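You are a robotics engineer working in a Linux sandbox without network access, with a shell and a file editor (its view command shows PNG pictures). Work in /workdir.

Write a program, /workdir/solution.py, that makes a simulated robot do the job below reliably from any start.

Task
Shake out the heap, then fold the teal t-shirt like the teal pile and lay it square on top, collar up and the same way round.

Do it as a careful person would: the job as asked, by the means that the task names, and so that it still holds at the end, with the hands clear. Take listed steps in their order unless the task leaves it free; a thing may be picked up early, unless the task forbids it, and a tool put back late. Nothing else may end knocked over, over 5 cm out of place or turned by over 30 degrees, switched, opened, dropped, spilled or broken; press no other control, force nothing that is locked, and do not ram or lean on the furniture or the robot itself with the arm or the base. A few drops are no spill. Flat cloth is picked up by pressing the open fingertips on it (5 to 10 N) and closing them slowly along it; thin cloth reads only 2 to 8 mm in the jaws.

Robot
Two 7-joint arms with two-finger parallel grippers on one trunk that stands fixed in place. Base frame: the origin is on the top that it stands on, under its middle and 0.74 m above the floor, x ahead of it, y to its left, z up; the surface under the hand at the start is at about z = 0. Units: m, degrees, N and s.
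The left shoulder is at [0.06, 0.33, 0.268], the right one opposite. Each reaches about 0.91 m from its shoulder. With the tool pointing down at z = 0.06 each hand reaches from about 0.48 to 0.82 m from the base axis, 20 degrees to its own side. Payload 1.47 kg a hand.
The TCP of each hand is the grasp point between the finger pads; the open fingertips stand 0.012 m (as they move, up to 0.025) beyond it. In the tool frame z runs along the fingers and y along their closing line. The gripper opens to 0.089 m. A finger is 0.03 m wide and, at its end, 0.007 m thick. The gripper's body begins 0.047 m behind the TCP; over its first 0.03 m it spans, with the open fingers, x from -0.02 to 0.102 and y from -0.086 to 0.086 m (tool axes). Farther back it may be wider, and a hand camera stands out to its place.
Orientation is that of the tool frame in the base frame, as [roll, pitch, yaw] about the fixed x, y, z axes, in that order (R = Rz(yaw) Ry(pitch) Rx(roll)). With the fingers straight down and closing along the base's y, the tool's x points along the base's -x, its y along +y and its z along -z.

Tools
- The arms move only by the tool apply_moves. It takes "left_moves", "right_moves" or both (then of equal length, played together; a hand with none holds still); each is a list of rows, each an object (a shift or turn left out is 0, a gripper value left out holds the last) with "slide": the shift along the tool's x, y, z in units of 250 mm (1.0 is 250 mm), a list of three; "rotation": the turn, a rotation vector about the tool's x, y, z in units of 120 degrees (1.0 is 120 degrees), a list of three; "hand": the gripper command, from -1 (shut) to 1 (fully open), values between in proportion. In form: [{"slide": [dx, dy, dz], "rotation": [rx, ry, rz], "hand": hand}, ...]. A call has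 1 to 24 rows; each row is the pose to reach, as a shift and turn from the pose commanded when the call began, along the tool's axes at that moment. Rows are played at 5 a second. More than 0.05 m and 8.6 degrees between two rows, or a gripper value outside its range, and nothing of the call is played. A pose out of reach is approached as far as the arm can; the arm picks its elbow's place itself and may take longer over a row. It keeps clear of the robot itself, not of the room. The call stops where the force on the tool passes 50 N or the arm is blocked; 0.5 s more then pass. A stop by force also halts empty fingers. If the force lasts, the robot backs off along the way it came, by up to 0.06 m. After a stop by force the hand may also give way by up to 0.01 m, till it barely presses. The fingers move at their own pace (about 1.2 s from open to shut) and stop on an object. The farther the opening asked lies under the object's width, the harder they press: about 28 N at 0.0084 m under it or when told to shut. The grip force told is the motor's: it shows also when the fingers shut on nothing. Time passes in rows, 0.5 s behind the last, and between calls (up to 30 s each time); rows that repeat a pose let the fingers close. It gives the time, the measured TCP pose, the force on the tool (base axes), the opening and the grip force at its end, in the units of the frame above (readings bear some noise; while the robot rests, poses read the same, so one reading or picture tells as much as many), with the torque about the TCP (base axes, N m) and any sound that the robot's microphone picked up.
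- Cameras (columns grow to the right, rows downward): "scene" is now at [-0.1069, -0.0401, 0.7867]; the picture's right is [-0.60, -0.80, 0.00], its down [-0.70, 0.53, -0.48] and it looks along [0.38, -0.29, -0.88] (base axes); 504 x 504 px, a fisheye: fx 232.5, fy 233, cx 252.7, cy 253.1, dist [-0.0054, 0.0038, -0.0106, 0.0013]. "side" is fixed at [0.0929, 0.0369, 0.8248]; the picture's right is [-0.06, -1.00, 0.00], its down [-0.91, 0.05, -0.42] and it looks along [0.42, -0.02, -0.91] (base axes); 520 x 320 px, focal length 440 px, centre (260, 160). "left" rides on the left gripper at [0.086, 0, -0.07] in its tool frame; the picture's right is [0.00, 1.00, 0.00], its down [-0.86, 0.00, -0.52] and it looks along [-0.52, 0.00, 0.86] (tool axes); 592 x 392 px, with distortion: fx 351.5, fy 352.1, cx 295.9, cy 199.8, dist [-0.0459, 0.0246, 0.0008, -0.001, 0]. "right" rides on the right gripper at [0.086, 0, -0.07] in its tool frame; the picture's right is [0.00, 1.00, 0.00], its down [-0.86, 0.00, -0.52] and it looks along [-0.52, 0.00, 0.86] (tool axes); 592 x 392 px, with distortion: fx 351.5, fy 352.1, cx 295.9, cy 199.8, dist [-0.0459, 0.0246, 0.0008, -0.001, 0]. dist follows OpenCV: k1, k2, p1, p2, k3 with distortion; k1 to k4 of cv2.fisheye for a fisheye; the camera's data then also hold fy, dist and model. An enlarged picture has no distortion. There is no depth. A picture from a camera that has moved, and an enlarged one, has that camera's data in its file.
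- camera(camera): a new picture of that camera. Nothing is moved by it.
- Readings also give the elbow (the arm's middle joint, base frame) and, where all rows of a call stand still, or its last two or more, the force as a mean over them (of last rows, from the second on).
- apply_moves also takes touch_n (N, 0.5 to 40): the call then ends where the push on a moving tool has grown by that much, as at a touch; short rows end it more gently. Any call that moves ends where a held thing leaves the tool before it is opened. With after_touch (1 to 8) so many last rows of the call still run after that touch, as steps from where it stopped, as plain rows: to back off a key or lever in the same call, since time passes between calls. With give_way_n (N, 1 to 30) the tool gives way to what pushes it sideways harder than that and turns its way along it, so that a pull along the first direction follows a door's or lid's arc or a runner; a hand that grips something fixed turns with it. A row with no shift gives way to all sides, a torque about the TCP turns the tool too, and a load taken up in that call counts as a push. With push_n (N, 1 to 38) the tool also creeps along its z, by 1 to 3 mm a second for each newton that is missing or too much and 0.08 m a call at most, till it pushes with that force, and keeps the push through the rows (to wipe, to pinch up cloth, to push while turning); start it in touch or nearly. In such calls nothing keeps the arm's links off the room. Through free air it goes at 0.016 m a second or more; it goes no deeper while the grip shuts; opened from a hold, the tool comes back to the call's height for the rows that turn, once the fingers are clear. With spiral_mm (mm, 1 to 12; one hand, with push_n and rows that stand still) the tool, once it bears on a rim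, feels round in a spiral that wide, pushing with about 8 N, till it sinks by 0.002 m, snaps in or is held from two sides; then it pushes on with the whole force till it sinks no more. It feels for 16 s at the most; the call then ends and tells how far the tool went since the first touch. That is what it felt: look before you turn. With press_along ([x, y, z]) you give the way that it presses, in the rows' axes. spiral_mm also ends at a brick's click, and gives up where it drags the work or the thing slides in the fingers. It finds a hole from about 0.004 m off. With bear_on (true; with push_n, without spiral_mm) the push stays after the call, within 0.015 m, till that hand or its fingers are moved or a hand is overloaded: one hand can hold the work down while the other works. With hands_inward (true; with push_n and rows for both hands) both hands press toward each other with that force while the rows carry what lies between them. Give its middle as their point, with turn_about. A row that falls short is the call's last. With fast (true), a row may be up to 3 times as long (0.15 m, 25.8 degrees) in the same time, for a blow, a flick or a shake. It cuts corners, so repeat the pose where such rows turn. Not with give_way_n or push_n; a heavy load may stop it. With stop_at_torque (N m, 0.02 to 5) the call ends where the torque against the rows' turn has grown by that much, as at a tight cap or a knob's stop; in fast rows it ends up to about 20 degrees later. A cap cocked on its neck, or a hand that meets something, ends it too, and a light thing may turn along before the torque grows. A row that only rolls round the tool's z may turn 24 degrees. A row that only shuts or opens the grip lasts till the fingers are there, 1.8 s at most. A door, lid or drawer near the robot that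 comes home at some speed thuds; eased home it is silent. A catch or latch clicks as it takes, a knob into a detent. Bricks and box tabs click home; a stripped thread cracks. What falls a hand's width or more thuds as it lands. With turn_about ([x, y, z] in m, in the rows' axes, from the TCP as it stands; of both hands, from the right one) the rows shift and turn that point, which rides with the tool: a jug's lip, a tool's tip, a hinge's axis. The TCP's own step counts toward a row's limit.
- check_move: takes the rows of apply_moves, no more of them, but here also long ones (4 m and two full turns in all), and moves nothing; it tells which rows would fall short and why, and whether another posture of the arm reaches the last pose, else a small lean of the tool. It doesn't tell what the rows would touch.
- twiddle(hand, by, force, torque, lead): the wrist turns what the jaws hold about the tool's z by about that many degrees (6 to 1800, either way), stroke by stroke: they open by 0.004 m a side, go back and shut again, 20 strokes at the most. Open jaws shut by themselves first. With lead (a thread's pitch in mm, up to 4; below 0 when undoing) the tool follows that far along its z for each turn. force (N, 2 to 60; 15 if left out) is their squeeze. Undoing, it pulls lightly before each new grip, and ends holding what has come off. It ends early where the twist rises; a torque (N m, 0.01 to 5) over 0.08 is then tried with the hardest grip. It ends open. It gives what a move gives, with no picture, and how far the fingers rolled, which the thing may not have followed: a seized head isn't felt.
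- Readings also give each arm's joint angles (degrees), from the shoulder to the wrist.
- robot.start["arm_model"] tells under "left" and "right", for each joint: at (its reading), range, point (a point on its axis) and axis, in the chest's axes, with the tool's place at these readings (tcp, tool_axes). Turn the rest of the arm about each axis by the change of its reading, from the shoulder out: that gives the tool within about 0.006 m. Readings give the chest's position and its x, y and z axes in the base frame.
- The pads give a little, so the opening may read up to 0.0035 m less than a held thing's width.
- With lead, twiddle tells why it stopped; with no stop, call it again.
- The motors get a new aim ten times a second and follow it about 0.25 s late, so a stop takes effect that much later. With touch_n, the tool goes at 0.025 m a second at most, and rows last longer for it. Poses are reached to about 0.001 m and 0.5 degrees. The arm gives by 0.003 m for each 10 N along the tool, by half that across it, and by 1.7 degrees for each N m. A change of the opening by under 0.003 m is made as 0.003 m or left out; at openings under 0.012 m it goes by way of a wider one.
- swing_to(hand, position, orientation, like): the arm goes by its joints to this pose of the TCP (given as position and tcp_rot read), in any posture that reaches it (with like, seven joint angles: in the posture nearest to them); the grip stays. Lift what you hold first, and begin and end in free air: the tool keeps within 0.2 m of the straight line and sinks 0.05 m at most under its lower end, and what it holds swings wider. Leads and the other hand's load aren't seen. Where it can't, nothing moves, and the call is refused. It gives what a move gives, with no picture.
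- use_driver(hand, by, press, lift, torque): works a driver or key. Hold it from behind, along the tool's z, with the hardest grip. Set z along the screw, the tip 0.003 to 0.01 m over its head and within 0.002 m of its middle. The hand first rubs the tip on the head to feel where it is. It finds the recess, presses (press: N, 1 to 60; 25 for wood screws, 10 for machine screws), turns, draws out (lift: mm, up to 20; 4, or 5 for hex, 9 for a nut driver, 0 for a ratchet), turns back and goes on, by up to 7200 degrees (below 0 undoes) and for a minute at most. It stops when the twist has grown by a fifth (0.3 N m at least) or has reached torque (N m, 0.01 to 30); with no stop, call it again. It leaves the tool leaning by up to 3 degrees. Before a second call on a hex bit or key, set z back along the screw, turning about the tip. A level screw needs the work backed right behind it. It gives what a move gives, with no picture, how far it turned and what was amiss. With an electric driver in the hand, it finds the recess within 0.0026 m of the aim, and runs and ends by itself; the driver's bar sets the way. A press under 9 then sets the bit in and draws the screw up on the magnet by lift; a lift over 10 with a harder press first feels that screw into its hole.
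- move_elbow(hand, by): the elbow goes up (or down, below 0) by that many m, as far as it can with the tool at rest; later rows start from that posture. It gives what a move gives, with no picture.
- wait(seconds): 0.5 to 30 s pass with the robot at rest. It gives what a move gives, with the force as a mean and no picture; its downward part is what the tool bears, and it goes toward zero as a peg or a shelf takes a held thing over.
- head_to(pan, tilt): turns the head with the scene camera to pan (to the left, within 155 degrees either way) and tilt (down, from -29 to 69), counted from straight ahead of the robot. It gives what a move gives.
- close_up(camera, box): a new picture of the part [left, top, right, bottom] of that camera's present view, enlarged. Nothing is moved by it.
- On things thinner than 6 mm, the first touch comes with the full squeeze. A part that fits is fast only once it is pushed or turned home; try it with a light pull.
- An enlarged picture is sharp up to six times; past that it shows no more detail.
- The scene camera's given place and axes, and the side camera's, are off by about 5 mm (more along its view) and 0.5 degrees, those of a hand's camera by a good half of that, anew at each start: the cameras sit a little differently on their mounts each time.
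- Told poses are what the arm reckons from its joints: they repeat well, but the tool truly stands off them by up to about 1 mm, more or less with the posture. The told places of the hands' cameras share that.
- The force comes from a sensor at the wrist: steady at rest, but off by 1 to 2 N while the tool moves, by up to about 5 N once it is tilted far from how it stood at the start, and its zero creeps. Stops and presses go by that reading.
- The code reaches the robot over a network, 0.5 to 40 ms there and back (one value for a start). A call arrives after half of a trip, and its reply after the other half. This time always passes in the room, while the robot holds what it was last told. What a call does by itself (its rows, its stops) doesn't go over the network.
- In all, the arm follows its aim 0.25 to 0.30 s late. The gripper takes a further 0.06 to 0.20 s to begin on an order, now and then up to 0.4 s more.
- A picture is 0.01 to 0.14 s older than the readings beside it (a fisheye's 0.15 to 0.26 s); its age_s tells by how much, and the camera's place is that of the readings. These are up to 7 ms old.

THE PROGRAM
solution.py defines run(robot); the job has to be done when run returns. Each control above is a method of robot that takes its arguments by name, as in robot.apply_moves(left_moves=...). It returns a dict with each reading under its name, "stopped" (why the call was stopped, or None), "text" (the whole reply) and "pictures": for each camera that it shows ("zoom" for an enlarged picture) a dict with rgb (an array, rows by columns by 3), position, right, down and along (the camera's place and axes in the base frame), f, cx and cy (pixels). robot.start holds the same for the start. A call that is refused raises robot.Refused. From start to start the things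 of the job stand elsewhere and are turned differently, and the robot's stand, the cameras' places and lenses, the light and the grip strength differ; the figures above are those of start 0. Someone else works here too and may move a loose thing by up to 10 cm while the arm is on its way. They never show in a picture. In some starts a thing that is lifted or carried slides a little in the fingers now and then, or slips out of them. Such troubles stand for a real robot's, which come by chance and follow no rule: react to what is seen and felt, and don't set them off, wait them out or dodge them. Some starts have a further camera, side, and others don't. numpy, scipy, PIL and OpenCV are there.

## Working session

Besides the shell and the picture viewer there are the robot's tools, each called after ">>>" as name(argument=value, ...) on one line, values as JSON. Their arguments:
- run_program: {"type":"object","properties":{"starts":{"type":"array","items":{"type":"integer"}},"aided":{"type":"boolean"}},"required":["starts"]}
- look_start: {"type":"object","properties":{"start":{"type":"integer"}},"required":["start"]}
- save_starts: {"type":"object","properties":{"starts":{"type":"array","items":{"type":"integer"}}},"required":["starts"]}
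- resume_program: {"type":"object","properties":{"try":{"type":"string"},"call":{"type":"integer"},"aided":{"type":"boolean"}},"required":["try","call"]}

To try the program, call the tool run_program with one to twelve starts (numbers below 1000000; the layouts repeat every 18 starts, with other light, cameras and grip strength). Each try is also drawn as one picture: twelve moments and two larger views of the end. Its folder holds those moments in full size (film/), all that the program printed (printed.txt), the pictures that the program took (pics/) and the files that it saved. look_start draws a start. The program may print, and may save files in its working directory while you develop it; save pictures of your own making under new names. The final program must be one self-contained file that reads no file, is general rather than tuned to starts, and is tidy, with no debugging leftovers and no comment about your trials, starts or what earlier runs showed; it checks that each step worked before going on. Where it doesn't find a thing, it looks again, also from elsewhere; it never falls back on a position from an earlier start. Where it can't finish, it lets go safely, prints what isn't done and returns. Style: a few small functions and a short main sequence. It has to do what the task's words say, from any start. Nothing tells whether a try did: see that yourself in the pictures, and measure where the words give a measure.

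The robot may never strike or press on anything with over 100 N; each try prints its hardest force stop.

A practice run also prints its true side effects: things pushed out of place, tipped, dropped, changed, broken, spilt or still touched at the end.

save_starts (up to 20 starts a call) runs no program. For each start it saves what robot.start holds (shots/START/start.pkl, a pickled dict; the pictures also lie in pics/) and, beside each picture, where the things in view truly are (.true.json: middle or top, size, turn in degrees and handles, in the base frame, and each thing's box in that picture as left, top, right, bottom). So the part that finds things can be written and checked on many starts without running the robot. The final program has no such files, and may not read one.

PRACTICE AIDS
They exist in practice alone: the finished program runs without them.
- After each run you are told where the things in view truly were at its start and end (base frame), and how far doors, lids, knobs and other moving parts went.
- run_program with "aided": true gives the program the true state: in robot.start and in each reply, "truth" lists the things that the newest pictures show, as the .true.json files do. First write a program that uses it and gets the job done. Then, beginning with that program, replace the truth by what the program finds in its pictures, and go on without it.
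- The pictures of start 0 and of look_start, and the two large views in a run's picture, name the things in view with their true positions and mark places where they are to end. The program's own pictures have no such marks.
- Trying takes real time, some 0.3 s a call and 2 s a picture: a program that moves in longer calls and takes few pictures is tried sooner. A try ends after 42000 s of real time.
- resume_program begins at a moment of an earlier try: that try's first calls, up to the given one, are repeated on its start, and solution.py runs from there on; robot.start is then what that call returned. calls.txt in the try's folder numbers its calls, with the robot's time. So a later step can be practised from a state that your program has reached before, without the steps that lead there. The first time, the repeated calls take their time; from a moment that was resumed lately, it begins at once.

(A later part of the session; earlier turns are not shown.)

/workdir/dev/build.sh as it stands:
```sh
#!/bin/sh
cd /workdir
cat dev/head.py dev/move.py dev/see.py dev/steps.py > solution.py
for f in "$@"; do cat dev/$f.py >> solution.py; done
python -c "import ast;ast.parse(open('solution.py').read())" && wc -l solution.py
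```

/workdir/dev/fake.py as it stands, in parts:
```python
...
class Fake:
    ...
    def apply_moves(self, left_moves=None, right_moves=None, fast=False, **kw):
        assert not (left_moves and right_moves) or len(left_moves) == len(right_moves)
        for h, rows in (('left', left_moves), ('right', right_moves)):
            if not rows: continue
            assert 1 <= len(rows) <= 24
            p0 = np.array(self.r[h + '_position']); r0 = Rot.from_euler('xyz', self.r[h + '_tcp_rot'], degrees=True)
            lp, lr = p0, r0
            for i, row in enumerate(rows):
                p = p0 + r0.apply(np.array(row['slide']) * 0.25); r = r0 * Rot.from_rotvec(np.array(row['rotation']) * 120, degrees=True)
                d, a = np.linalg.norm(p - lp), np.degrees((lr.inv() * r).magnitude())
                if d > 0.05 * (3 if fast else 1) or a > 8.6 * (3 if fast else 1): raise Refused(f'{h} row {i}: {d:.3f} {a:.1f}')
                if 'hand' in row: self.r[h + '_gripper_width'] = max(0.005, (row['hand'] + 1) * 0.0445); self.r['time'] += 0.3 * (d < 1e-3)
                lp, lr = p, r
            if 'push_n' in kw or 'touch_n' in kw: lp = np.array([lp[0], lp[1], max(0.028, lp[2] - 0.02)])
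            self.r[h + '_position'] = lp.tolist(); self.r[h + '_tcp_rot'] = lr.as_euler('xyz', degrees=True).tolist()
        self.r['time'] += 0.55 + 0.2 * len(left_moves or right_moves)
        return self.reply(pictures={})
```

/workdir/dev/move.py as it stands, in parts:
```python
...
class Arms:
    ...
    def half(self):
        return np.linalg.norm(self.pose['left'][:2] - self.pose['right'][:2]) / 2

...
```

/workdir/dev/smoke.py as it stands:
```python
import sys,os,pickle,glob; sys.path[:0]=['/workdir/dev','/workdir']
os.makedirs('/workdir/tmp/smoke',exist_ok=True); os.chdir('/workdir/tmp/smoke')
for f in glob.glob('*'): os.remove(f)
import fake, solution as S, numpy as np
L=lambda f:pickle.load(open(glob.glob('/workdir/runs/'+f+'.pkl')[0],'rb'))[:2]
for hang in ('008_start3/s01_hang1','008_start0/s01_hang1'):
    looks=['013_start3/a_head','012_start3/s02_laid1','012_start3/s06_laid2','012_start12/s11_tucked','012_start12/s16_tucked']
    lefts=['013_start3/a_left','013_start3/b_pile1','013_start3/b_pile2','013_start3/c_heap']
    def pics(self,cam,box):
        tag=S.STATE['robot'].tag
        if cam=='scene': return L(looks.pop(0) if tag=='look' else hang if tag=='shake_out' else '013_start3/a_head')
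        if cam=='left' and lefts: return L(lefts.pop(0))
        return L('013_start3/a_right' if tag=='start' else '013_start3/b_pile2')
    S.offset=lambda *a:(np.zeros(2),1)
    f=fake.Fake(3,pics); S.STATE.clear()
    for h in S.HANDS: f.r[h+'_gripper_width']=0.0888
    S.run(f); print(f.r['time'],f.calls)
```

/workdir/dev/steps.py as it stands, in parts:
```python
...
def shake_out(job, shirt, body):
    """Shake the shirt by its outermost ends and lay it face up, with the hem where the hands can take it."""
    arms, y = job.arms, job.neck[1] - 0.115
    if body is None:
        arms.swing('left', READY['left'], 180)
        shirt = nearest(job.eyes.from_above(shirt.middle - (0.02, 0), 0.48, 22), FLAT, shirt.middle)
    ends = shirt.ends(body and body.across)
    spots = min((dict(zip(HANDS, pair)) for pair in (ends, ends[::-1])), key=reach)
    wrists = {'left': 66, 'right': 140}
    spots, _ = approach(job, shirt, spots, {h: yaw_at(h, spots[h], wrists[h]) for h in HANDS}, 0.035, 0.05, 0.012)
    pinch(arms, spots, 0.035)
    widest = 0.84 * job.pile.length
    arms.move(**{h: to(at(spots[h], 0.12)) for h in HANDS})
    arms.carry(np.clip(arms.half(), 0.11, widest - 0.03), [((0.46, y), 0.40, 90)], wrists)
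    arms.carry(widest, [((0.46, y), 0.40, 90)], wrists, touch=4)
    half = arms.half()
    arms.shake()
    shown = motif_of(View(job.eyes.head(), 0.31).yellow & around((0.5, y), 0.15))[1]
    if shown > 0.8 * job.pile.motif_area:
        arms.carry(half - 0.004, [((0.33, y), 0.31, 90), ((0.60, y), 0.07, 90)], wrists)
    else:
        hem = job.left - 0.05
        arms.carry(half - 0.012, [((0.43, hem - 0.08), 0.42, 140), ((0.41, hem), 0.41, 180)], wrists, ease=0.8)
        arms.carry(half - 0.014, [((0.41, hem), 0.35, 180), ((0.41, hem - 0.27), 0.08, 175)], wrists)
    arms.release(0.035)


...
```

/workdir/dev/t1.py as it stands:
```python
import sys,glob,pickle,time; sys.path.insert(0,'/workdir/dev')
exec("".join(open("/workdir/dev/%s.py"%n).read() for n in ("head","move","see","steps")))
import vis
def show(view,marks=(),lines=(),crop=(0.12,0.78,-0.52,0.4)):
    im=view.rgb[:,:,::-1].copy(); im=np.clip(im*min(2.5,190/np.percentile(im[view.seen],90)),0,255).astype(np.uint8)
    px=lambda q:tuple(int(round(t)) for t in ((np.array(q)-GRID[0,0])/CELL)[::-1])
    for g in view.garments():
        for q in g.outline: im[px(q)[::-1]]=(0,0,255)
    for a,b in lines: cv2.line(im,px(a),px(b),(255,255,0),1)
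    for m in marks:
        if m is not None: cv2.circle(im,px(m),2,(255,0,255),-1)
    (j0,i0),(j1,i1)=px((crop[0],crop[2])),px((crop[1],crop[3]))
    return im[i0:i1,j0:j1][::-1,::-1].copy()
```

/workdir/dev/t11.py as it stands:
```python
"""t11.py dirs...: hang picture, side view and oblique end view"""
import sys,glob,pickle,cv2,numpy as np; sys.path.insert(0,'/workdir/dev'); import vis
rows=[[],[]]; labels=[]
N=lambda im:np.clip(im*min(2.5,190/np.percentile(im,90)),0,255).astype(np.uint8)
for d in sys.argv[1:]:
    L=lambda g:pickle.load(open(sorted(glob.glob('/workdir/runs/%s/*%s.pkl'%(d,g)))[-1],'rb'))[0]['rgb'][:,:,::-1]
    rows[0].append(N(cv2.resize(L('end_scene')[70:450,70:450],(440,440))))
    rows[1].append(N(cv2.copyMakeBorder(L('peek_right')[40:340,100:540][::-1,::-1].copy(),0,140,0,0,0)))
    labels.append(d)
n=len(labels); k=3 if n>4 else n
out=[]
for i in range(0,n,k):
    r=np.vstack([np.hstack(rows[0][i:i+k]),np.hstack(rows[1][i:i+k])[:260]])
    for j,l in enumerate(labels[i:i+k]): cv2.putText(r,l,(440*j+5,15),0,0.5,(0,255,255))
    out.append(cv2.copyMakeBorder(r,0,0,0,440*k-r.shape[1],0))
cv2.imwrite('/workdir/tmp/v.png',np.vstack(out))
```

```bash
cd /workdir && python - <<'E'
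s=open('dev/steps.py').read()
s=s.replace("np.clip(arms.half(), 0.11, widest - 0.03)","min(arms.half() + 0.02, widest - 0.03)")
open('dev/steps.py','w').write(s)
s=open('dev/fake.py').read()
s=s.replace("row['slide']","row.get('slide',[0,0,0])").replace("row['rotation']","row.get('rotation',[0,0,0])")
open('dev/fake.py','w').write(s)
s=open('dev/smoke.py').read()
s=s.replace("        if cam=='scene': return L(looks.pop(0) if","        if cam=='scene' and tag=='look': last[:]=[looks[0]]\n        if cam=='left' and tag=='tuck': return L(last[0])\n        if cam=='scene': return L(looks.pop(0) if").replace("    lefts=[","    last=[]\n    lefts=[").replace("'012_start3/s06_laid2','012_start12/s11_tucked','012_start12/s16_tucked'","'017_start31/s048_look_scene','017_start31/s061_look_scene','017_start31/s074_look_scene'")
open('dev/smoke.py','w').write(s)
E
ls runs/017_start31/*look*; dev/build.sh var wrap && python dev/smoke.py 2>&1 | tail -20 | cut -c1-200; grep -n "touch\|LOOK\|==" tmp/smoke/log.txt | head -12 | cut -c1-150; grep -A14 "== tuck" tmp/smoke/log.txt | head -28 | cut -c1-150
```

```text
runs/017_start31/s013_look_scene.pkl
runs/017_start31/s032_look_scene.pkl
runs/017_start31/s047_look_scene.pkl
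runs/017_start31/s060_look_scene.pkl
runs/017_start31/s073_look_scene.pkl
882 solution.py
                                ~~~~~~~~~~~~~~~~~~~~~~~~~~~~~~~~~~~~^^^
IndexError: list index out of range

END neck [0.201, -0.304, 0.005] corners [[0.182, -0.323, 0.002], [0.287, -0.127, 0.004], [0.233, -0.107, 0.004], [0.1, -0.289, 0.008]] own [[0.184, -0.14, 0.001], [0.208, -0.209, 0.001], [0.119, -0.28

63.949999999999974 49
    p, t = self.pics(self, camera, box)
           ~~~~~~~~~^^^^^^^^^^^^^^^^^^^
  File "/workdir/dev/smoke.py", line 14, in pics
    if cam=='scene': return L(looks.pop(0) if tag=='look' else hang if tag=='shake_out' else '013_start3/a_head')
                            ~^^^^^^^^^^^^^^^^^^^^^^^^^^^^^^^^^^^^^^^^^^^^^^^^^^^^^^^^^^^^^^^^^^^^^^^^^^^^^^^^^^^^
  File "/workdir/dev/smoke.py", line 5, in <lambda>
    L=lambda f:pickle.load(open(glob.glob('/workdir/runs/'+f+'.pkl')[0],'rb'))[:2]
                                ~~~~~~~~~~~~~~~~~~~~~~~~~~~~~~~~~~~~^^^
IndexError: list index out of range

END neck [0.201, -0.304, 0.005] corners [[0.182, -0.323, 0.002], [0.287, -0.127, 0.004], [0.233, -0.107, 0.004], [0.1, -0.289, 0.008]] own [[0.184, -0.14, 0.001], [0.208, -0.209, 0.001], [0.119, -0.28
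END neck [0.201, -0.304, 0.005] corners [[0.182, -0.323, 0.002], [0.287, -0.127, 0.004], [0.233, -0.107, 0.004], [0.1, -0.289, 0.008]] own [[0.184, -0.14, 0.001], [0.208, -0.209, 0.001], [0.119, -0.28

66.89999999999998 50
12:LOOK area 0.033 motif False 0.0000
14:== shake_out
30:LOOK area 0.099 motif [0.617, -0.187] 0.0081 fault 0.0012 w 0.319 head 7.2 len 0.321 corners [[0.337, -0.064], [0.386, -0.379]] hem [0.157, -0.161]
32:== lay_flat
69:    if cam=='scene': return L(looks.pop(0) if tag=='look' else hang if tag=='shake_out' else '013_start3/a_head')
88:LOOK area 0.033 motif False 0.0000
90:== shake_out
107:LOOK area 0.099 motif [0.617, -0.187] 0.0081 fault 0.0012 w 0.319 head 7.2 len 0.321 corners [[0.337, -0.064], [0.386, -0.379]] hem [0.157, -0.161
109:== lay_flat
146:    if cam=='scene': return L(looks.pop(0) if tag=='look' else hang if tag=='shake_out' else '013_start3/a_head')
```

```bash
cd /workdir && sed -i 's/s048_look/s047_look/;s/s061_look/s060_look/;s/s074_look/s073_look/' dev/smoke.py && python dev/smoke.py 2>&1 | tail -20 | cut -c1-200; grep -n "touch\|LOOK\|==" tmp/smoke/log.txt | head -12 | cut -c1-150; grep -A14 "== tuck" tmp/smoke/log.txt | head -28 | cut -c1-150
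```

```text
On the pile []
END neck [0.201, -0.304, 0.005] corners [[0.183, -0.323, 0.002], [0.287, -0.127, 0.004], [0.233, -0.107, 0.004], [0.1, -0.289, 0.008]] own [[0.184, -0.14, 0.001], [0.208, -0.209, 0.001], [0.119, -0.28

147.7999999999999 108
On the pile []
END neck [0.201, -0.304, 0.005] corners [[0.183, -0.323, 0.002], [0.287, -0.127, 0.004], [0.233, -0.107, 0.004], [0.1, -0.289, 0.008]] own [[0.184, -0.14, 0.001], [0.208, -0.209, 0.001], [0.119, -0.28
On the pile []
END neck [0.201, -0.304, 0.005] corners [[0.183, -0.323, 0.002], [0.287, -0.127, 0.004], [0.233, -0.107, 0.004], [0.1, -0.289, 0.008]] own [[0.184, -0.14, 0.001], [0.208, -0.209, 0.001], [0.119, -0.28

150.74999999999991 109
12:LOOK area 0.033 motif False 0.0000
14:== shake_out
30:LOOK area 0.099 motif [0.617, -0.187] 0.0081 fault 0.0012 w 0.319 head 7.2 len 0.321 corners [[0.337, -0.064], [0.386, -0.379]] hem [0.157, -0.161]
32:== lay_flat
45:LOOK area 0.142 motif [0.484, -0.172] 0.0093 fault 0.0011 w 0.316 head 30.3 len 0.441 corners [[0.183, -0.171], [0.342, -0.443]] hem [0.152, -0.163
47:== tuck 1
58:LOOK area 0.109 motif [0.455, -0.103] 0.0088 fault 0.0009 w 0.236 head 30.1 len 0.438 corners [[0.187, -0.167], [0.304, -0.373]] hem [0.079, -0.157
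60:== tuck -1
71:LOOK area 0.071 motif [0.468, -0.116] 0.0101 fault 0.0016 w 0.173 head 30.9 len 0.432 corners [[0.189, -0.17], [0.275, -0.319]] hem [0.098, -0.075]
73:== stack
96:== stack_faults
114:LOOK area 0.033 motif False 0.0000
== tuck 1
 #49 swing t=65.9 real=1 | [0.36, 0.17, 0.27] w=0.0300 F=[0, 0, 0] [27, -7, 2, 118, 0, 68, -152] | [0.33, -0.54, 0.3] w=0.0300 F=[0, 0, 0] [63, -38, -
 #50 swing t=67.9 real=1 | [0.36, 0.17, 0.27] w=0.0300 F=[0, 0, 0] [27, -7, 2, 118, 0, 68, -152] | [0.4, -0.4, 0.27] w=0.0300 F=[0, 0, 0] [63, -38, -2
 #51 apply fast t=69.3 real=1 | [0.561, -0.029, 0.17] w=0.0350 F=[0, 0, 0] [27, -7, 2, 118, 0, 68, -152] | [0.239, -0.222, 0.17] w=0.0350 F=[0, 0, 0] 
 #54 apply fast t=70.2 real=1 | [0.567, -0.027, 0.069] w=0.0350 F=[0, 0, 0] [27, -7, 2, 118, 0, 68, -152] | [0.239, -0.222, 0.069] w=0.0350 F=[0, 0, 0
 #55 apply t=71.8 real=1 | [0.567, -0.027, 0.039] w=0.0350 F=[0, 0, 0] [27, -7, 2, 118, 0, 68, -152] | [0.239, -0.222, 0.039] w=0.0350 F=[0, 0, 0] [63
 #56 apply push_n t=76.3 real=1 | [0.567, -0.027, 0.028] w=0.0050 F=[0, 0, 0] [27, -7, 2, 118, 0, 68, -152] | [0.239, -0.222, 0.028] w=0.0050 F=[0, 0,
 #57 apply t=78.3 real=1 | [0.631, -0.13, 0.166] w=0.0050 F=[0, 0, 0] [27, -7, 2, 118, 0, 68, -152] | [0.283, -0.305, 0.134] w=0.0050 F=[0, 0, 0] [63,
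 #58 apply t=80.8 real=1 | [0.537, 0.03, 0.036] w=0.0050 F=[0, 0, 0] [27, -7, 2, 118, 0, 68, -152] | [0.204, -0.168, 0.036] w=0.0050 F=[0, 0, 0] [63, 
 #59 apply t=82.4 real=1 | [0.537, 0.03, 0.076] w=0.0300 F=[0, 0, 0] [27, -7, 2, 118, 0, 68, -152] | [0.204, -0.168, 0.076] w=0.0300 F=[0, 0, 0] [63, 
 #60 apply fast t=83.9 real=1 | [0.33, 0.42, 0.3] w=0.0300 F=[0, 0, 0] [27, -7, 2, 118, 0, 68, -152] | [0.33, -0.54, 0.3] w=0.0300 F=[0, 0, 0] [63, -3
LOOK area 0.109 motif [0.455, -0.103] 0.0088 fault 0.0009 w 0.236 head 30.1 len 0.438 corners [[0.187, -0.167], [0.304, -0.373]] hem [0.079, -0.157] m
    truth {'own_corners': [[0.213, -0.221, 0.002], [0.301, -0.37, 0.005], [0.604, -0.265, 0.001], [0.479, -0.06, 0.004]], 'neck': [0.59, -0.021, 0.002
== tuck -1
 #62 swing t=85.9 real=1 | [0.36, 0.17, 0.27] w=0.0300 F=[0, 0, 0] [27, -7, 2, 118, 0, 68, -152] | [0.33, -0.54, 0.3] w=0.0300 F=[0, 0, 0] [63, -38, -
 #63 swing t=87.9 real=1 | [0.36, 0.17, 0.27] w=0.0300 F=[0, 0, 0] [27, -7, 2, 118, 0, 68, -152] | [0.4, -0.4, 0.27] w=0.0300 F=[0, 0, 0] [63, -38, -2
 #64 apply fast t=89.5 real=1 | [0.612, -0.117, 0.17] w=0.0350 F=[0, 0, 0] [27, -7, 2, 118, 0, 68, -152] | [0.291, -0.306, 0.17] w=0.0350 F=[0, 0, 0] 
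 #67 apply fast t=90.4 real=1 | [0.618, -0.115, 0.069] w=0.0350 F=[0, 0, 0] [27, -7, 2, 118, 0, 68, -152] | [0.291, -0.306, 0.069] w=0.0350 F=[0, 0, 0
 #68 apply t=92.0 real=1 | [0.618, -0.115, 0.039] w=0.0350 F=[0, 0, 0] [27, -7, 2, 118, 0, 68, -152] | [0.291, -0.306, 0.039] w=0.0350 F=[0, 0, 0] [63
 #69 apply push_n t=96.5 real=1 | [0.618, -0.115, 0.028] w=0.0050 F=[0, 0, 0] [27, -7, 2, 118, 0, 68, -152] | [0.291, -0.306, 0.028] w=0.0050 F=[0, 0,
 #70 apply t=98.5 real=1 | [0.56, -0.009, 0.166] w=0.0050 F=[0, 0, 0] [27, -7, 2, 118, 0, 68, -152] | [0.242, -0.226, 0.134] w=0.0050 F=[0, 0, 0] [63,
 #71 apply t=100.6 real=1 | [0.626, -0.124, 0.036] w=0.0050 F=[0, 0, 0] [27, -7, 2, 118, 0, 68, -152] | [0.291, -0.311, 0.036] w=0.0050 F=[0, 0, 0] [6
 #72 apply t=102.2 real=1 | [0.626, -0.124, 0.076] w=0.0300 F=[0, 0, 0] [27, -7, 2, 118, 0, 68, -152] | [0.291, -0.311, 0.076] w=0.0300 F=[0, 0, 0] [6
 #73 apply fast t=104.1 real=1 | [0.33, 0.42, 0.3] w=0.0300 F=[0, 0, 0] [27, -7, 2, 118, 0, 68, -152] | [0.33, -0.54, 0.3] w=0.0300 F=[0, 0, 0] [63, -
LOOK area 0.071 motif [0.468, -0.116] 0.0101 fault 0.0016 w 0.173 head 30.9 len 0.432 corners [[0.189, -0.17], [0.275, -0.319]] hem [0.098, -0.075] mo
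    truth {'own_corners': [[0.216, -0.22, 0.002], [0.272, -0.292, 0.002], [0.543, -0.104, 0.001], [0.478, -0.064, 0.007]], 'neck': [0.596, -0.037, 0.0
== stack
 #75 swing t=106.1 real=1 | [0.36, 0.17, 0.27] w=0.0300 F=[0, 0, 0] [27, -7, 2, 118, 0, 68, -152] | [0.33, -0.54, 0.3] w=0.0300 F=[0, 0, 0] [63, -38, 
```

>>> run_program(starts=[20,22,23,32,21,35], aided=true)

```text
start 20: the program ran to its end; ended at 189 s after 121 calls; force stops 0; side effects: none; picture: runs/018_start20/film.png
truly, at the start (base frame, m): teal t-shirt middle [0.441, -0.067, 0.032], its own corners (two of the hem, then the upper outer ends) [[0.445, -0.146, 0.001], [0.436, -0.074, 0.001], [0.539, -0.018, 0.001], [0.364, -0.122, 0.001]], the middle of its top edge [0.463, 0.017, 0.005], 21% lying open; folded teal t-shirt middle [0.328, 0.176, 0.031], turned -85.0 degrees; folded teal t-shirt middle [0.328, 0.182, 0.01], turned -87.0 degrees; storm peg middle [0.36, 0.37, 0.008], turned -82.0 degrees; storm peg middle [0.42, 0.37, 0.008], turned -100.0 degrees; laundry tray middle [0.62, 0.26, 0.03], turned -90.0 degrees; peg tin middle [0.25, 0.37, 0.02], turned -90.0 degrees
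truly, at the end (base frame, m): teal t-shirt middle [0.316, 0.174, 0.056], its own corners (two of the hem, then the upper outer ends) [[0.401, 0.259, 0.045], [0.384, 0.142, 0.062], [0.363, 0.164, 0.054], [0.339, 0.183, 0.061]], the middle of its top edge [0.426, 0.186, 0.043], 29% lying open; folded orange shorts middle [0.329, -0.624, 0.024], turned -89.0 degrees; storm peg middle [0.36, 0.37, 0.008], turned -82.0 degrees; folded orange shorts middle [0.309, -0.627, 0.008], turned -91.0 degrees; peg tin middle [0.25, 0.37, 0.02], turned -90.0 degrees; storm peg middle [0.42, 0.37, 0.008], turned -100.0 degrees; folded teal t-shirt middle [0.328, 0.176, 0.031], turned -85.0 degrees; folded teal t-shirt middle [0.328, 0.182, 0.01], turned -87.0 degrees; orange shorts middle [0.613, -0.6, 0.038], its own corners (two of the hem, then the upper outer ends) [[0.568, -0.589, 0.005], [0.577, -0.719, 0.005], [0.681, -0.718, 0.01], [0.707, -0.57, 0.006]], the middle of its top edge [0.634, -0.675, 0.005], 18% lying open; laundry tray middle [0.62, -0.62, 0.03], turned -90.0 degrees; laundry tray middle [0.62, 0.26, 0.03], turned -90.0 degrees
On the pile []
END neck [0.096, 0.001, 0.043] corners [[-0.113, -0.087, 0.062], [0.094, -0.09, 0.068], [0.086, 0.099, 0.053], [-0.109, 0.093, 0.066]] own [[0.078, 0.076, 0.045], [0.049, -0.039, 0.062], [0.031, -0.015, 0.054], [0.009, 0.007, 0.061]] 0.078

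start 22: the program ran to its end; ended at 182 s after 107 calls; force stops 0; side effects: none; picture: runs/018_start22/film.png
truly, at the start (base frame, m): teal t-shirt middle [0.441, -0.067, 0.032], its own corners (two of the hem, then the upper outer ends) [[0.445, -0.146, 0.001], [0.436, -0.074, 0.001], [0.539, -0.018, 0.001], [0.364, -0.122, 0.001]], the middle of its top edge [0.463, 0.017, 0.005], 21% lying open; folded teal t-shirt middle [0.325, 0.172, 0.031], turned -97.0 degrees; folded teal t-shirt middle [0.323, 0.169, 0.01], turned -100.0 degrees; laundry tray middle [0.61, 0.237, 0.03], turned -92.0 degrees
truly, at the end (base frame, m): teal t-shirt middle [0.317, 0.175, 0.055], its own corners (two of the hem, then the upper outer ends) [[0.412, 0.24, 0.046], [0.391, 0.055, 0.046], [0.365, 0.148, 0.052], [0.353, 0.196, 0.057]], the middle of its top edge [0.429, 0.165, 0.043], 31% lying open; folded orange shorts middle [0.329, -0.624, 0.024], turned -89.0 degrees; storm peg middle [0.36, 0.37, 0.008], turned -82.0 degrees; folded orange shorts middle [0.309, -0.627, 0.008], turned -91.0 degrees; peg tin middle [0.25, 0.37, 0.02], turned -90.0 degrees; storm peg middle [0.42, 0.37, 0.008], turned -100.0 degrees; folded teal t-shirt middle [0.325, 0.172, 0.031], turned -97.0 degrees; folded teal t-shirt middle [0.323, 0.169, 0.01], turned -100.0 degrees; orange shorts middle [0.613, -0.6, 0.038], its own corners (two of the hem, then the upper outer ends) [[0.568, -0.589, 0.005], [0.577, -0.719, 0.005], [0.681, -0.718, 0.01], [0.707, -0.57, 0.006]], the middle of its top edge [0.634, -0.675, 0.005], 18% lying open; laundry tray middle [0.62, -0.62, 0.03], turned -90.0 degrees; laundry tray middle [0.61, 0.237, 0.03], turned -92.0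 degrees
On the pile ['it sticks out by 2.2 cm']
END neck [0.104, 0.004, 0.043] corners [[0.078, -0.109, 0.046], [0.095, 0.107, 0.063], [-0.104, 0.093, 0.065], [-0.111, -0.085, 0.058]] own [[0.08, 0.077, 0.046], [0.078, -0.109, 0.046], [0.043, -0.02, 0.052], [0.026, 0.027, 0.057]] 0.078

start 23: the program ran to its end; ended at 172 s after 108 calls; force stops 0; side effects: none; picture: runs/018_start23/film.png
truly, at the start (base frame, m): teal t-shirt middle [0.441, -0.067, 0.032], its own corners (two of the hem, then the upper outer ends) [[0.445, -0.146, 0.001], [0.436, -0.074, 0.001], [0.539, -0.018, 0.001], [0.364, -0.122, 0.001]], the middle of its top edge [0.463, 0.017, 0.005], 21% lying open; folded teal t-shirt middle [0.288, 0.194, 0.031], turned -97.0 degrees; folded teal t-shirt middle [0.287, 0.191, 0.01], turned -100.0 degrees; storm peg middle [0.36, 0.37, 0.008], turned -82.0 degrees; storm peg middle [0.42, 0.37, 0.008], turned -100.0 degrees; laundry tray middle [0.61, 0.256, 0.03], turned -89.0 degrees; peg tin middle [0.25, 0.37, 0.02], turned -90.0 degrees
truly, at the end (base frame, m): teal t-shirt middle [0.275, 0.193, 0.056], its own corners (two of the hem, then the upper outer ends) [[0.346, 0.218, 0.051], [0.358, 0.138, 0.049], [0.324, 0.179, 0.057], [0.306, 0.21, 0.064]], the middle of its top edge [0.388, 0.184, 0.043], 29% lying open; folded orange shorts middle [0.329, -0.624, 0.024], turned -89.0 degrees; storm peg middle [0.36, 0.37, 0.008], turned -82.0 degrees; folded orange shorts middle [0.309, -0.627, 0.008], turned -91.0 degrees; peg tin middle [0.25, 0.37, 0.02], turned -90.0 degrees; storm peg middle [0.42, 0.37, 0.008], turned -100.0 degrees; folded teal t-shirt middle [0.288, 0.194, 0.031], turned -97.0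 degrees; folded teal t-shirt middle [0.287, 0.191, 0.01], turned -100.0 degrees; orange shorts middle [0.613, -0.6, 0.038], its own corners (two of the hem, then the upper outer ends) [[0.568, -0.589, 0.005], [0.577, -0.719, 0.005], [0.681, -0.718, 0.01], [0.707, -0.57, 0.006]], the middle of its top edge [0.634, -0.675, 0.005], 18% lying open; laundry tray middle [0.62, -0.62, 0.03], turned -90.0 degrees; laundry tray middle [0.61, 0.256, 0.03], turned -89.0 degrees
On the pile []
END neck [0.097, 0.0, 0.043] corners [[0.1, -0.09, 0.062], [0.087, 0.098, 0.053], [-0.111, 0.085, 0.059], [-0.114, -0.094, 0.061]] own [[0.052, 0.029, 0.051], [0.072, -0.049, 0.049], [0.034, -0.012, 0.057], [0.013, 0.017, 0.064]] 0.08

start 32: the program ran to its end; ended at 186 s after 108 calls; force stops 0; side effects: none; picture: runs/018_start32/film.png
truly, at the start (base frame, m): teal t-shirt middle [0.441, -0.067, 0.032], its own corners (two of the hem, then the upper outer ends) [[0.445, -0.146, 0.001], [0.436, -0.074, 0.001], [0.539, -0.018, 0.001], [0.364, -0.122, 0.001]], the middle of its top edge [0.463, 0.017, 0.005], 21% lying open; folded teal t-shirt middle [0.322, 0.145, 0.031], turned -83.0 degrees; folded teal t-shirt middle [0.322, 0.152, 0.01], turned -86.0 degrees; laundry tray middle [0.605, 0.221, 0.03], turned -89.0 degrees; storm peg middle [0.36, 0.37, 0.008], turned -82.0 degrees; storm peg middle [0.42, 0.37, 0.008], turned -100.0 degrees; orange shorts middle [0.613, -0.6, 0.038], its own corners (two of the hem, then the upper outer ends) [[0.568, -0.589, 0.005], [0.577, -0.719, 0.005], [0.681, -0.718, 0.01], [0.707, -0.57, 0.006]], the middle of its top edge [0.634, -0.675, 0.005], 18% lying open; peg tin middle [0.25, 0.37, 0.02], turned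 -90.0 degrees; folded orange shorts middle [0.329, -0.624, 0.024], turned -89.0 degrees; laundry tray middle [0.62, -0.62, 0.03], turned -90.0 degrees; folded orange shorts middle [0.309, -0.627, 0.008], turned -91.0 degrees
truly, at the end (base frame, m): teal t-shirt middle [0.312, 0.142, 0.056], its own corners (two of the hem, then the upper outer ends) [[0.39, 0.232, 0.045], [0.395, 0.07, 0.053], [0.372, 0.139, 0.052], [0.382, 0.161, 0.049]], the middle of its top edge [0.422, 0.139, 0.043], 30% lying open; folded orange shorts middle [0.329, -0.624, 0.024], turned -89.0 degrees; storm peg middle [0.36, 0.37, 0.008], turned -82.0 degrees; folded orange shorts middle [0.309, -0.627, 0.008], turned -91.0 degrees; peg tin middle [0.25, 0.37, 0.02], turned -90.0 degrees; storm peg middle [0.42, 0.37, 0.008], turned -100.0 degrees; folded teal t-shirt middle [0.322, 0.145, 0.031], turned -83.0 degrees; orange shorts middle [0.613, -0.6, 0.038], its own corners (two of the hem, then the upper outer ends) [[0.568, -0.589, 0.005], [0.577, -0.719, 0.005], [0.681, -0.718, 0.01], [0.707, -0.57, 0.006]], the middle of its top edge [0.634, -0.675, 0.005], 18% lying open; folded teal t-shirt middle [0.322, 0.152, 0.01], turned -86.0 degrees; laundry tray middle [0.62, -0.62, 0.03], turned -90.0 degrees; laundry tray middle [0.605, 0.221, 0.03], turned -89.0 degrees
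On the pile ['it sticks out by 2.3 cm']
END neck [0.097, -0.019, 0.043] corners [[-0.115, -0.086, 0.053], [0.082, -0.098, 0.071], [0.098, 0.087, 0.065], [-0.105, 0.092, 0.06]] own [[0.077, 0.078, 0.045], [0.062, -0.084, 0.053], [0.048, -0.012, 0.052], [0.06, 0.008, 0.049]] 0.08

start 21: the program ran to its end; ended at 174 s after 106 calls; force stops 0; side effects: none; picture: runs/018_start21/film.png
truly, at the start (base frame, m): teal t-shirt middle [0.459, -0.073, 0.032], its own corners (two of the hem, then the upper outer ends) [[0.455, 0.006, 0.001], [0.464, -0.066, 0.001], [0.361, -0.123, 0.001], [0.536, -0.018, 0.001]], the middle of its top edge [0.437, -0.157, 0.005], 20% lying open; laundry tray middle [0.61, 0.212, 0.03], turned -91.0 degrees; folded teal t-shirt middle [0.306, 0.182, 0.031], turned -103.0 degrees; folded teal t-shirt middle [0.304, 0.184, 0.01], turned -105.0 degrees; storm peg middle [0.42, 0.37, 0.008], turned -100.0 degrees; storm peg middle [0.36, 0.37, 0.008], turned -82.0 degrees
truly, at the end (base frame, m): teal t-shirt middle [0.301, 0.183, 0.053], its own corners (two of the hem, then the upper outer ends) [[0.376, 0.219, 0.058], [0.358, 0.047, 0.031], [0.337, 0.16, 0.051], [0.364, 0.189, 0.046]], the middle of its top edge [0.412, 0.16, 0.043], 32% lying open; folded orange shorts middle [0.329, -0.624, 0.024], turned -89.0 degrees; storm peg middle [0.36, 0.37, 0.008], turned -82.0 degrees; folded orange shorts middle [0.309, -0.627, 0.008], turned -91.0 degrees; peg tin middle [0.25, 0.37, 0.02], turned -90.0 degrees; storm peg middle [0.42, 0.37, 0.008], turned -100.0 degrees; folded teal t-shirt middle [0.306, 0.182, 0.031], turned -103.0 degrees; folded teal t-shirt middle [0.304, 0.184, 0.01], turned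 -105.0 degrees; orange shorts middle [0.613, -0.6, 0.038], its own corners (two of the hem, then the upper outer ends) [[0.568, -0.589, 0.005], [0.577, -0.719, 0.005], [0.681, -0.718, 0.01], [0.707, -0.57, 0.006]], the middle of its top edge [0.634, -0.675, 0.005], 18% lying open; laundry tray middle [0.62, -0.62, 0.03], turned -90.0 degrees; laundry tray middle [0.61, 0.212, 0.03], turned -91.0 degrees
On the pile ['it sticks out by 2.6 cm']
END neck [0.106, 0.0, 0.043] corners [[0.078, -0.122, 0.031], [0.091, 0.115, 0.057], [-0.103, 0.095, 0.058], [-0.111, -0.086, 0.063]] own [[0.058, 0.05, 0.058], [0.078, -0.122, 0.031], [0.033, -0.016, 0.051], [0.053, 0.018, 0.046]] 0.076

start 35: the program ran to its end; ended at 178 s after 106 calls; force stops 0; side effects: none; picture: runs/018_start35/film.png
truly, at the start (base frame, m): teal t-shirt middle [0.459, -0.073, 0.032], its own corners (two of the hem, then the upper outer ends) [[0.455, 0.006, 0.001], [0.464, -0.066, 0.001], [0.361, -0.123, 0.001], [0.536, -0.018, 0.001]], the middle of its top edge [0.437, -0.157, 0.005], 20% lying open; folded teal t-shirt middle [0.3, 0.167, 0.031], turned -104.0 degrees; folded teal t-shirt middle [0.298, 0.169, 0.01], turned -106.0 degrees; folded orange shorts middle [0.329, -0.624, 0.024], turned -89.0 degrees
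truly, at the end (base frame, m): teal t-shirt middle [0.292, 0.174, 0.054], its own corners (two of the hem, then the upper outer ends) [[0.396, 0.203, 0.05], [0.365, 0.094, 0.049], [0.332, 0.126, 0.05], [0.348, 0.179, 0.05]], the middle of its top edge [0.406, 0.159, 0.043], 31% lying open; folded orange shorts middle [0.329, -0.624, 0.024], turned -89.0 degrees; storm peg middle [0.36, 0.37, 0.008], turned -82.0 degrees; folded orange shorts middle [0.309, -0.627, 0.008], turned -91.0 degrees; peg tin middle [0.25, 0.37, 0.02], turned -90.0 degrees; storm peg middle [0.42, 0.37, 0.008], turned -100.0 degrees; folded teal t-shirt middle [0.3, 0.167, 0.031], turned -104.0 degrees; folded teal t-shirt middle [0.298, 0.169, 0.01], turned -106.0 degrees; orange shorts middle [0.613, -0.6, 0.038], its own corners (two of the hem, then the upper outer ends) [[0.568, -0.589, 0.005], [0.577, -0.719, 0.005], [0.681, -0.718, 0.01], [0.707, -0.57, 0.006]], the middle of its top edge [0.634, -0.675, 0.005], 18% lying open; laundry tray middle [0.62, -0.62, 0.03], turned -90.0 degrees; laundry tray middle [0.599, 0.244, 0.03], turned -91.0 degrees
On the pile ['it sticks out by 2.9 cm']
END neck [0.101, 0.015, 0.043] corners [[0.097, -0.091, 0.061], [0.064, 0.122, 0.04], [-0.114, 0.095, 0.058], [-0.111, -0.088, 0.063]] own [[0.081, 0.055, 0.05], [0.077, -0.058, 0.049], [0.038, -0.035, 0.05], [0.04, 0.02, 0.05]] 0.075
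```

```bash
cd /workdir; python dev/t9.py 018 20 21 22 23 32 35 && cp tmp/v.png tmp/a.png; python dev/t11.py 018_start{20,21,22,23,32,35} && cp tmp/v.png tmp/b.png; python dev/t10.py 018 20 21 22 23 32 35; for d in runs/018_start*; do echo $d; grep -h "^LOOK\|^== \|^Trying" $d/log.txt | cut -c1-190 | tr '\n' ' ' | sed 's/LOOK/\n   /g' | cut -c1-200 | sed 's/corners.*]] hem/hem/'; echo; grep push_n $d/log.txt | grep -o "w=[0-9.]*" | tr '\n' ' '; echo; grep -A12 "== stack$" $d/log.txt >/dev/null; grep -A14 "== stack$" $d/log.txt | tail -2 | grep -o "F=\[[-0-9, ]*\]" | tr '\n' ' '; echo; done
```

```text
runs/018_start20

    area 0.029 motif [0.458, -0.085] 0.0022 == shake_out 
    area 0.084 motif [0.498, -0.254] 0.0055 fault 0.0014 w 0.317 head -87.4 len 0.298 hem [0.139, -0.177] most [0.167, -0.245] == lay_flat 
    area 0.137 motif [0.489, -0.165] 0.0090 fault 0.0012 w 0.310 head 29.3 len 0.434 hem [0.149, -0.162] most [0.199, -0.211] == tuck 1 
    area 0.105 motif [0.463, -0.101] 0.0086 fault 0.0012 w 0.243 head 29.1 len 0.437 hem [0.084, -0.158] most [0.085, -0.204] == tuck -1 
    area 0.077 motif [0.479, -0.125] 0.0090 fault 0.0009 w 0.185 head 31.1 len 0.433 hem [0.113, -0.072] most [0.116, -0.102] == tuck 1 
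    area 0.077 motif [0.468, -0.105] 0.0093 fault 0.0010 w 0.183 head 31.0 len 0.436 hem [0.1, -0.083] most [0.098, -0.099] == stack == stack_faults 

w=0.0039 w=0.0043 w=0.0039 w=0.0027 w=0.0039 w=0.0039 w=0.0035 w=0.0039 w=0.0035 w=0.0059 w=0.0495 w=0.0062 w=0.0066 w=0.0062 
F=[0, 0, 7] F=[1, -1, 5] F=[1, -1, -1] F=[-1, 1, 0] 
runs/018_start21

    area 0.032 motif False 0.0000 == shake_out 
    area 0.097 motif [0.619, -0.178] 0.0066 fault 0.0012 w 0.320 head 10.1 len 0.319 hem [0.164, -0.157] most [0.193, -0.236] == lay_flat 
    area 0.145 motif [0.492, -0.176] 0.0091 fault 0.0012 w 0.316 head 29.3 len 0.439 hem [0.152, -0.164] most [0.213, -0.21] == tuck 1 
    area 0.109 motif [0.462, -0.11] 0.0086 fault 0.0013 w 0.230 head 31.5 len 0.440 hem [0.086, -0.145] most [0.091, -0.23] == tuck -1 
    area 0.081 motif [0.476, -0.132] 0.0095 fault 0.0009 w 0.183 head 30.0 len 0.436 hem [0.093, -0.09] most [0.101, -0.1] == stack == stack_faults 

w=0.0048 w=0.0044 w=0.0024 w=0.0027 w=0.0041 w=0.0037 w=0.0041 w=0.0031 w=0.0500 w=0.0061 w=0.0065 w=0.0061 
F=[0, 0, 7] F=[1, 1, 5] F=[1, -1, -1] F=[-1, 2, 0] 
runs/018_start22

    area 0.029 motif [0.458, -0.085] 0.0022 == shake_out 
    area 0.084 motif [0.493, -0.26] 0.0040 fault 0.0020 w 0.319 head -85.2 len 0.300 hem [0.129, -0.19] most [0.171, -0.243] == lay_flat 
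    area 0.142 motif [0.487, -0.167] 0.0083 fault 0.0013 w 0.316 head 30.6 len 0.437 hem [0.152, -0.164] most [0.197, -0.253] == tuck 1 
    area 0.108 motif [0.456, -0.1] 0.0084 fault 0.0009 w 0.237 head 29.3 len 0.441 hem [0.076, -0.161] most [0.084, -0.249] == tuck -1 
    area 0.077 motif [0.472, -0.122] 0.0089 fault 0.0014 w 0.187 head 28.9 len 0.435 hem [0.095, -0.092] most [0.095, -0.095] == stack == stack_faults 

w=0.0040 w=0.0045 w=0.0025 w=0.0032 w=0.0040 w=0.0040 w=0.0045 w=0.0047 w=0.0505 w=0.0065 w=0.0065 w=0.0065 
F=[0, 0, 7] F=[1, 0, 4] F=[0, -1, -1] F=[-1, 1, 0] 
runs/018_start23

    area 0.031 motif [0.459, -0.09] 0.0017 == shake_out 
    area 0.087 motif [0.478, -0.269] 0.0048 fault 0.0018 w 0.327 head -86.5 len 0.297 hem [0.144, -0.183] most [0.192, -0.247] == lay_flat 
    area 0.148 motif [0.49, -0.188] 0.0088 fault 0.0009 w 0.322 head 29.1 len 0.443 hem [0.154, -0.168] most [0.201, -0.265] == tuck 1 
    area 0.111 motif [0.462, -0.117] 0.0088 fault 0.0008 w 0.239 head 30.7 len 0.443 hem [0.087, -0.152] most [0.089, -0.256] == tuck -1 
    area 0.078 motif [0.477, -0.137] 0.0093 fault 0.0011 w 0.174 head 27.5 len 0.441 hem [0.089, -0.085] most [0.093, -0.097] == stack == stack_faults 

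w=0.0048 w=0.0044 w=0.0023 w=0.0032 w=0.0037 w=0.0037 w=0.0039 w=0.0037 w=0.0499 w=0.0069 w=0.0064 w=0.0069 
F=[0, 0, 6] F=[1, -1, 6] F=[0, -1, 0] F=[-1, 2, 0] 
runs/018_start32

    area 0.030 motif [0.462, -0.087] 0.0022 == shake_out 
    area 0.089 motif [0.453, -0.291] 0.0062 fault 0.0017 w 0.321 head -94.8 len 0.290 hem [0.146, -0.175] most [0.205, -0.249] == lay_flat 
    area 0.148 motif [0.491, -0.181] 0.0090 fault 0.0011 w 0.318 head 31.6 len 0.439 hem [0.16, -0.158] most [0.221, -0.258] == tuck 1 
    area 0.108 motif [0.459, -0.114] 0.0092 fault 0.0013 w 0.238 head 29.6 len 0.443 hem [0.078, -0.16] most [0.082, -0.248] == tuck -1 
    area 0.076 motif [0.477, -0.136] 0.0096 fault 0.0012 w 0.181 head 29.7 len 0.438 hem [0.093, -0.089] most [0.093, -0.095] == stack == stack_faults 

w=0.0061 w=0.0061 w=0.0026 w=0.0026 w=0.0035 w=0.0045 w=0.0045 w=0.0048 w=0.0506 w=0.0067 w=0.0067 w=0.0064 
F=[0, -1, 8] F=[2, 0, 9] F=[0, -1, 0] F=[0, 0, 0] 
runs/018_start35

    area 0.033 motif False 0.0000 == shake_out 
    area 0.097 motif [0.616, -0.193] 0.0069 fault 0.0011 w 0.318 head 5.4 len 0.328 hem [0.162, -0.156] most [0.184, -0.208] == lay_flat 
    area 0.142 motif [0.485, -0.168] 0.0092 fault 0.0010 w 0.317 head 29.0 len 0.442 hem [0.156, -0.161] most [0.214, -0.208] == tuck 1 
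    area 0.111 motif [0.454, -0.099] 0.0091 fault 0.0011 w 0.246 head 28.7 len 0.443 hem [0.085, -0.161] most [0.09, -0.231] == tuck -1 
    area 0.079 motif [0.472, -0.122] 0.0095 fault 0.0010 w 0.185 head 27.7 len 0.441 hem [0.1, -0.085] most [0.101, -0.089] == stack == stack_faults 

w=0.0042 w=0.0046 w=0.0042 w=0.0046 w=0.0049 w=0.0049 w=0.0053 w=0.0042 w=0.0498 w=0.0065 w=0.0072 w=0.0065 
F=[0, -1, 8] F=[0, 0, 4] F=[1, -2, 0] F=[-1, 2, 0] 
```

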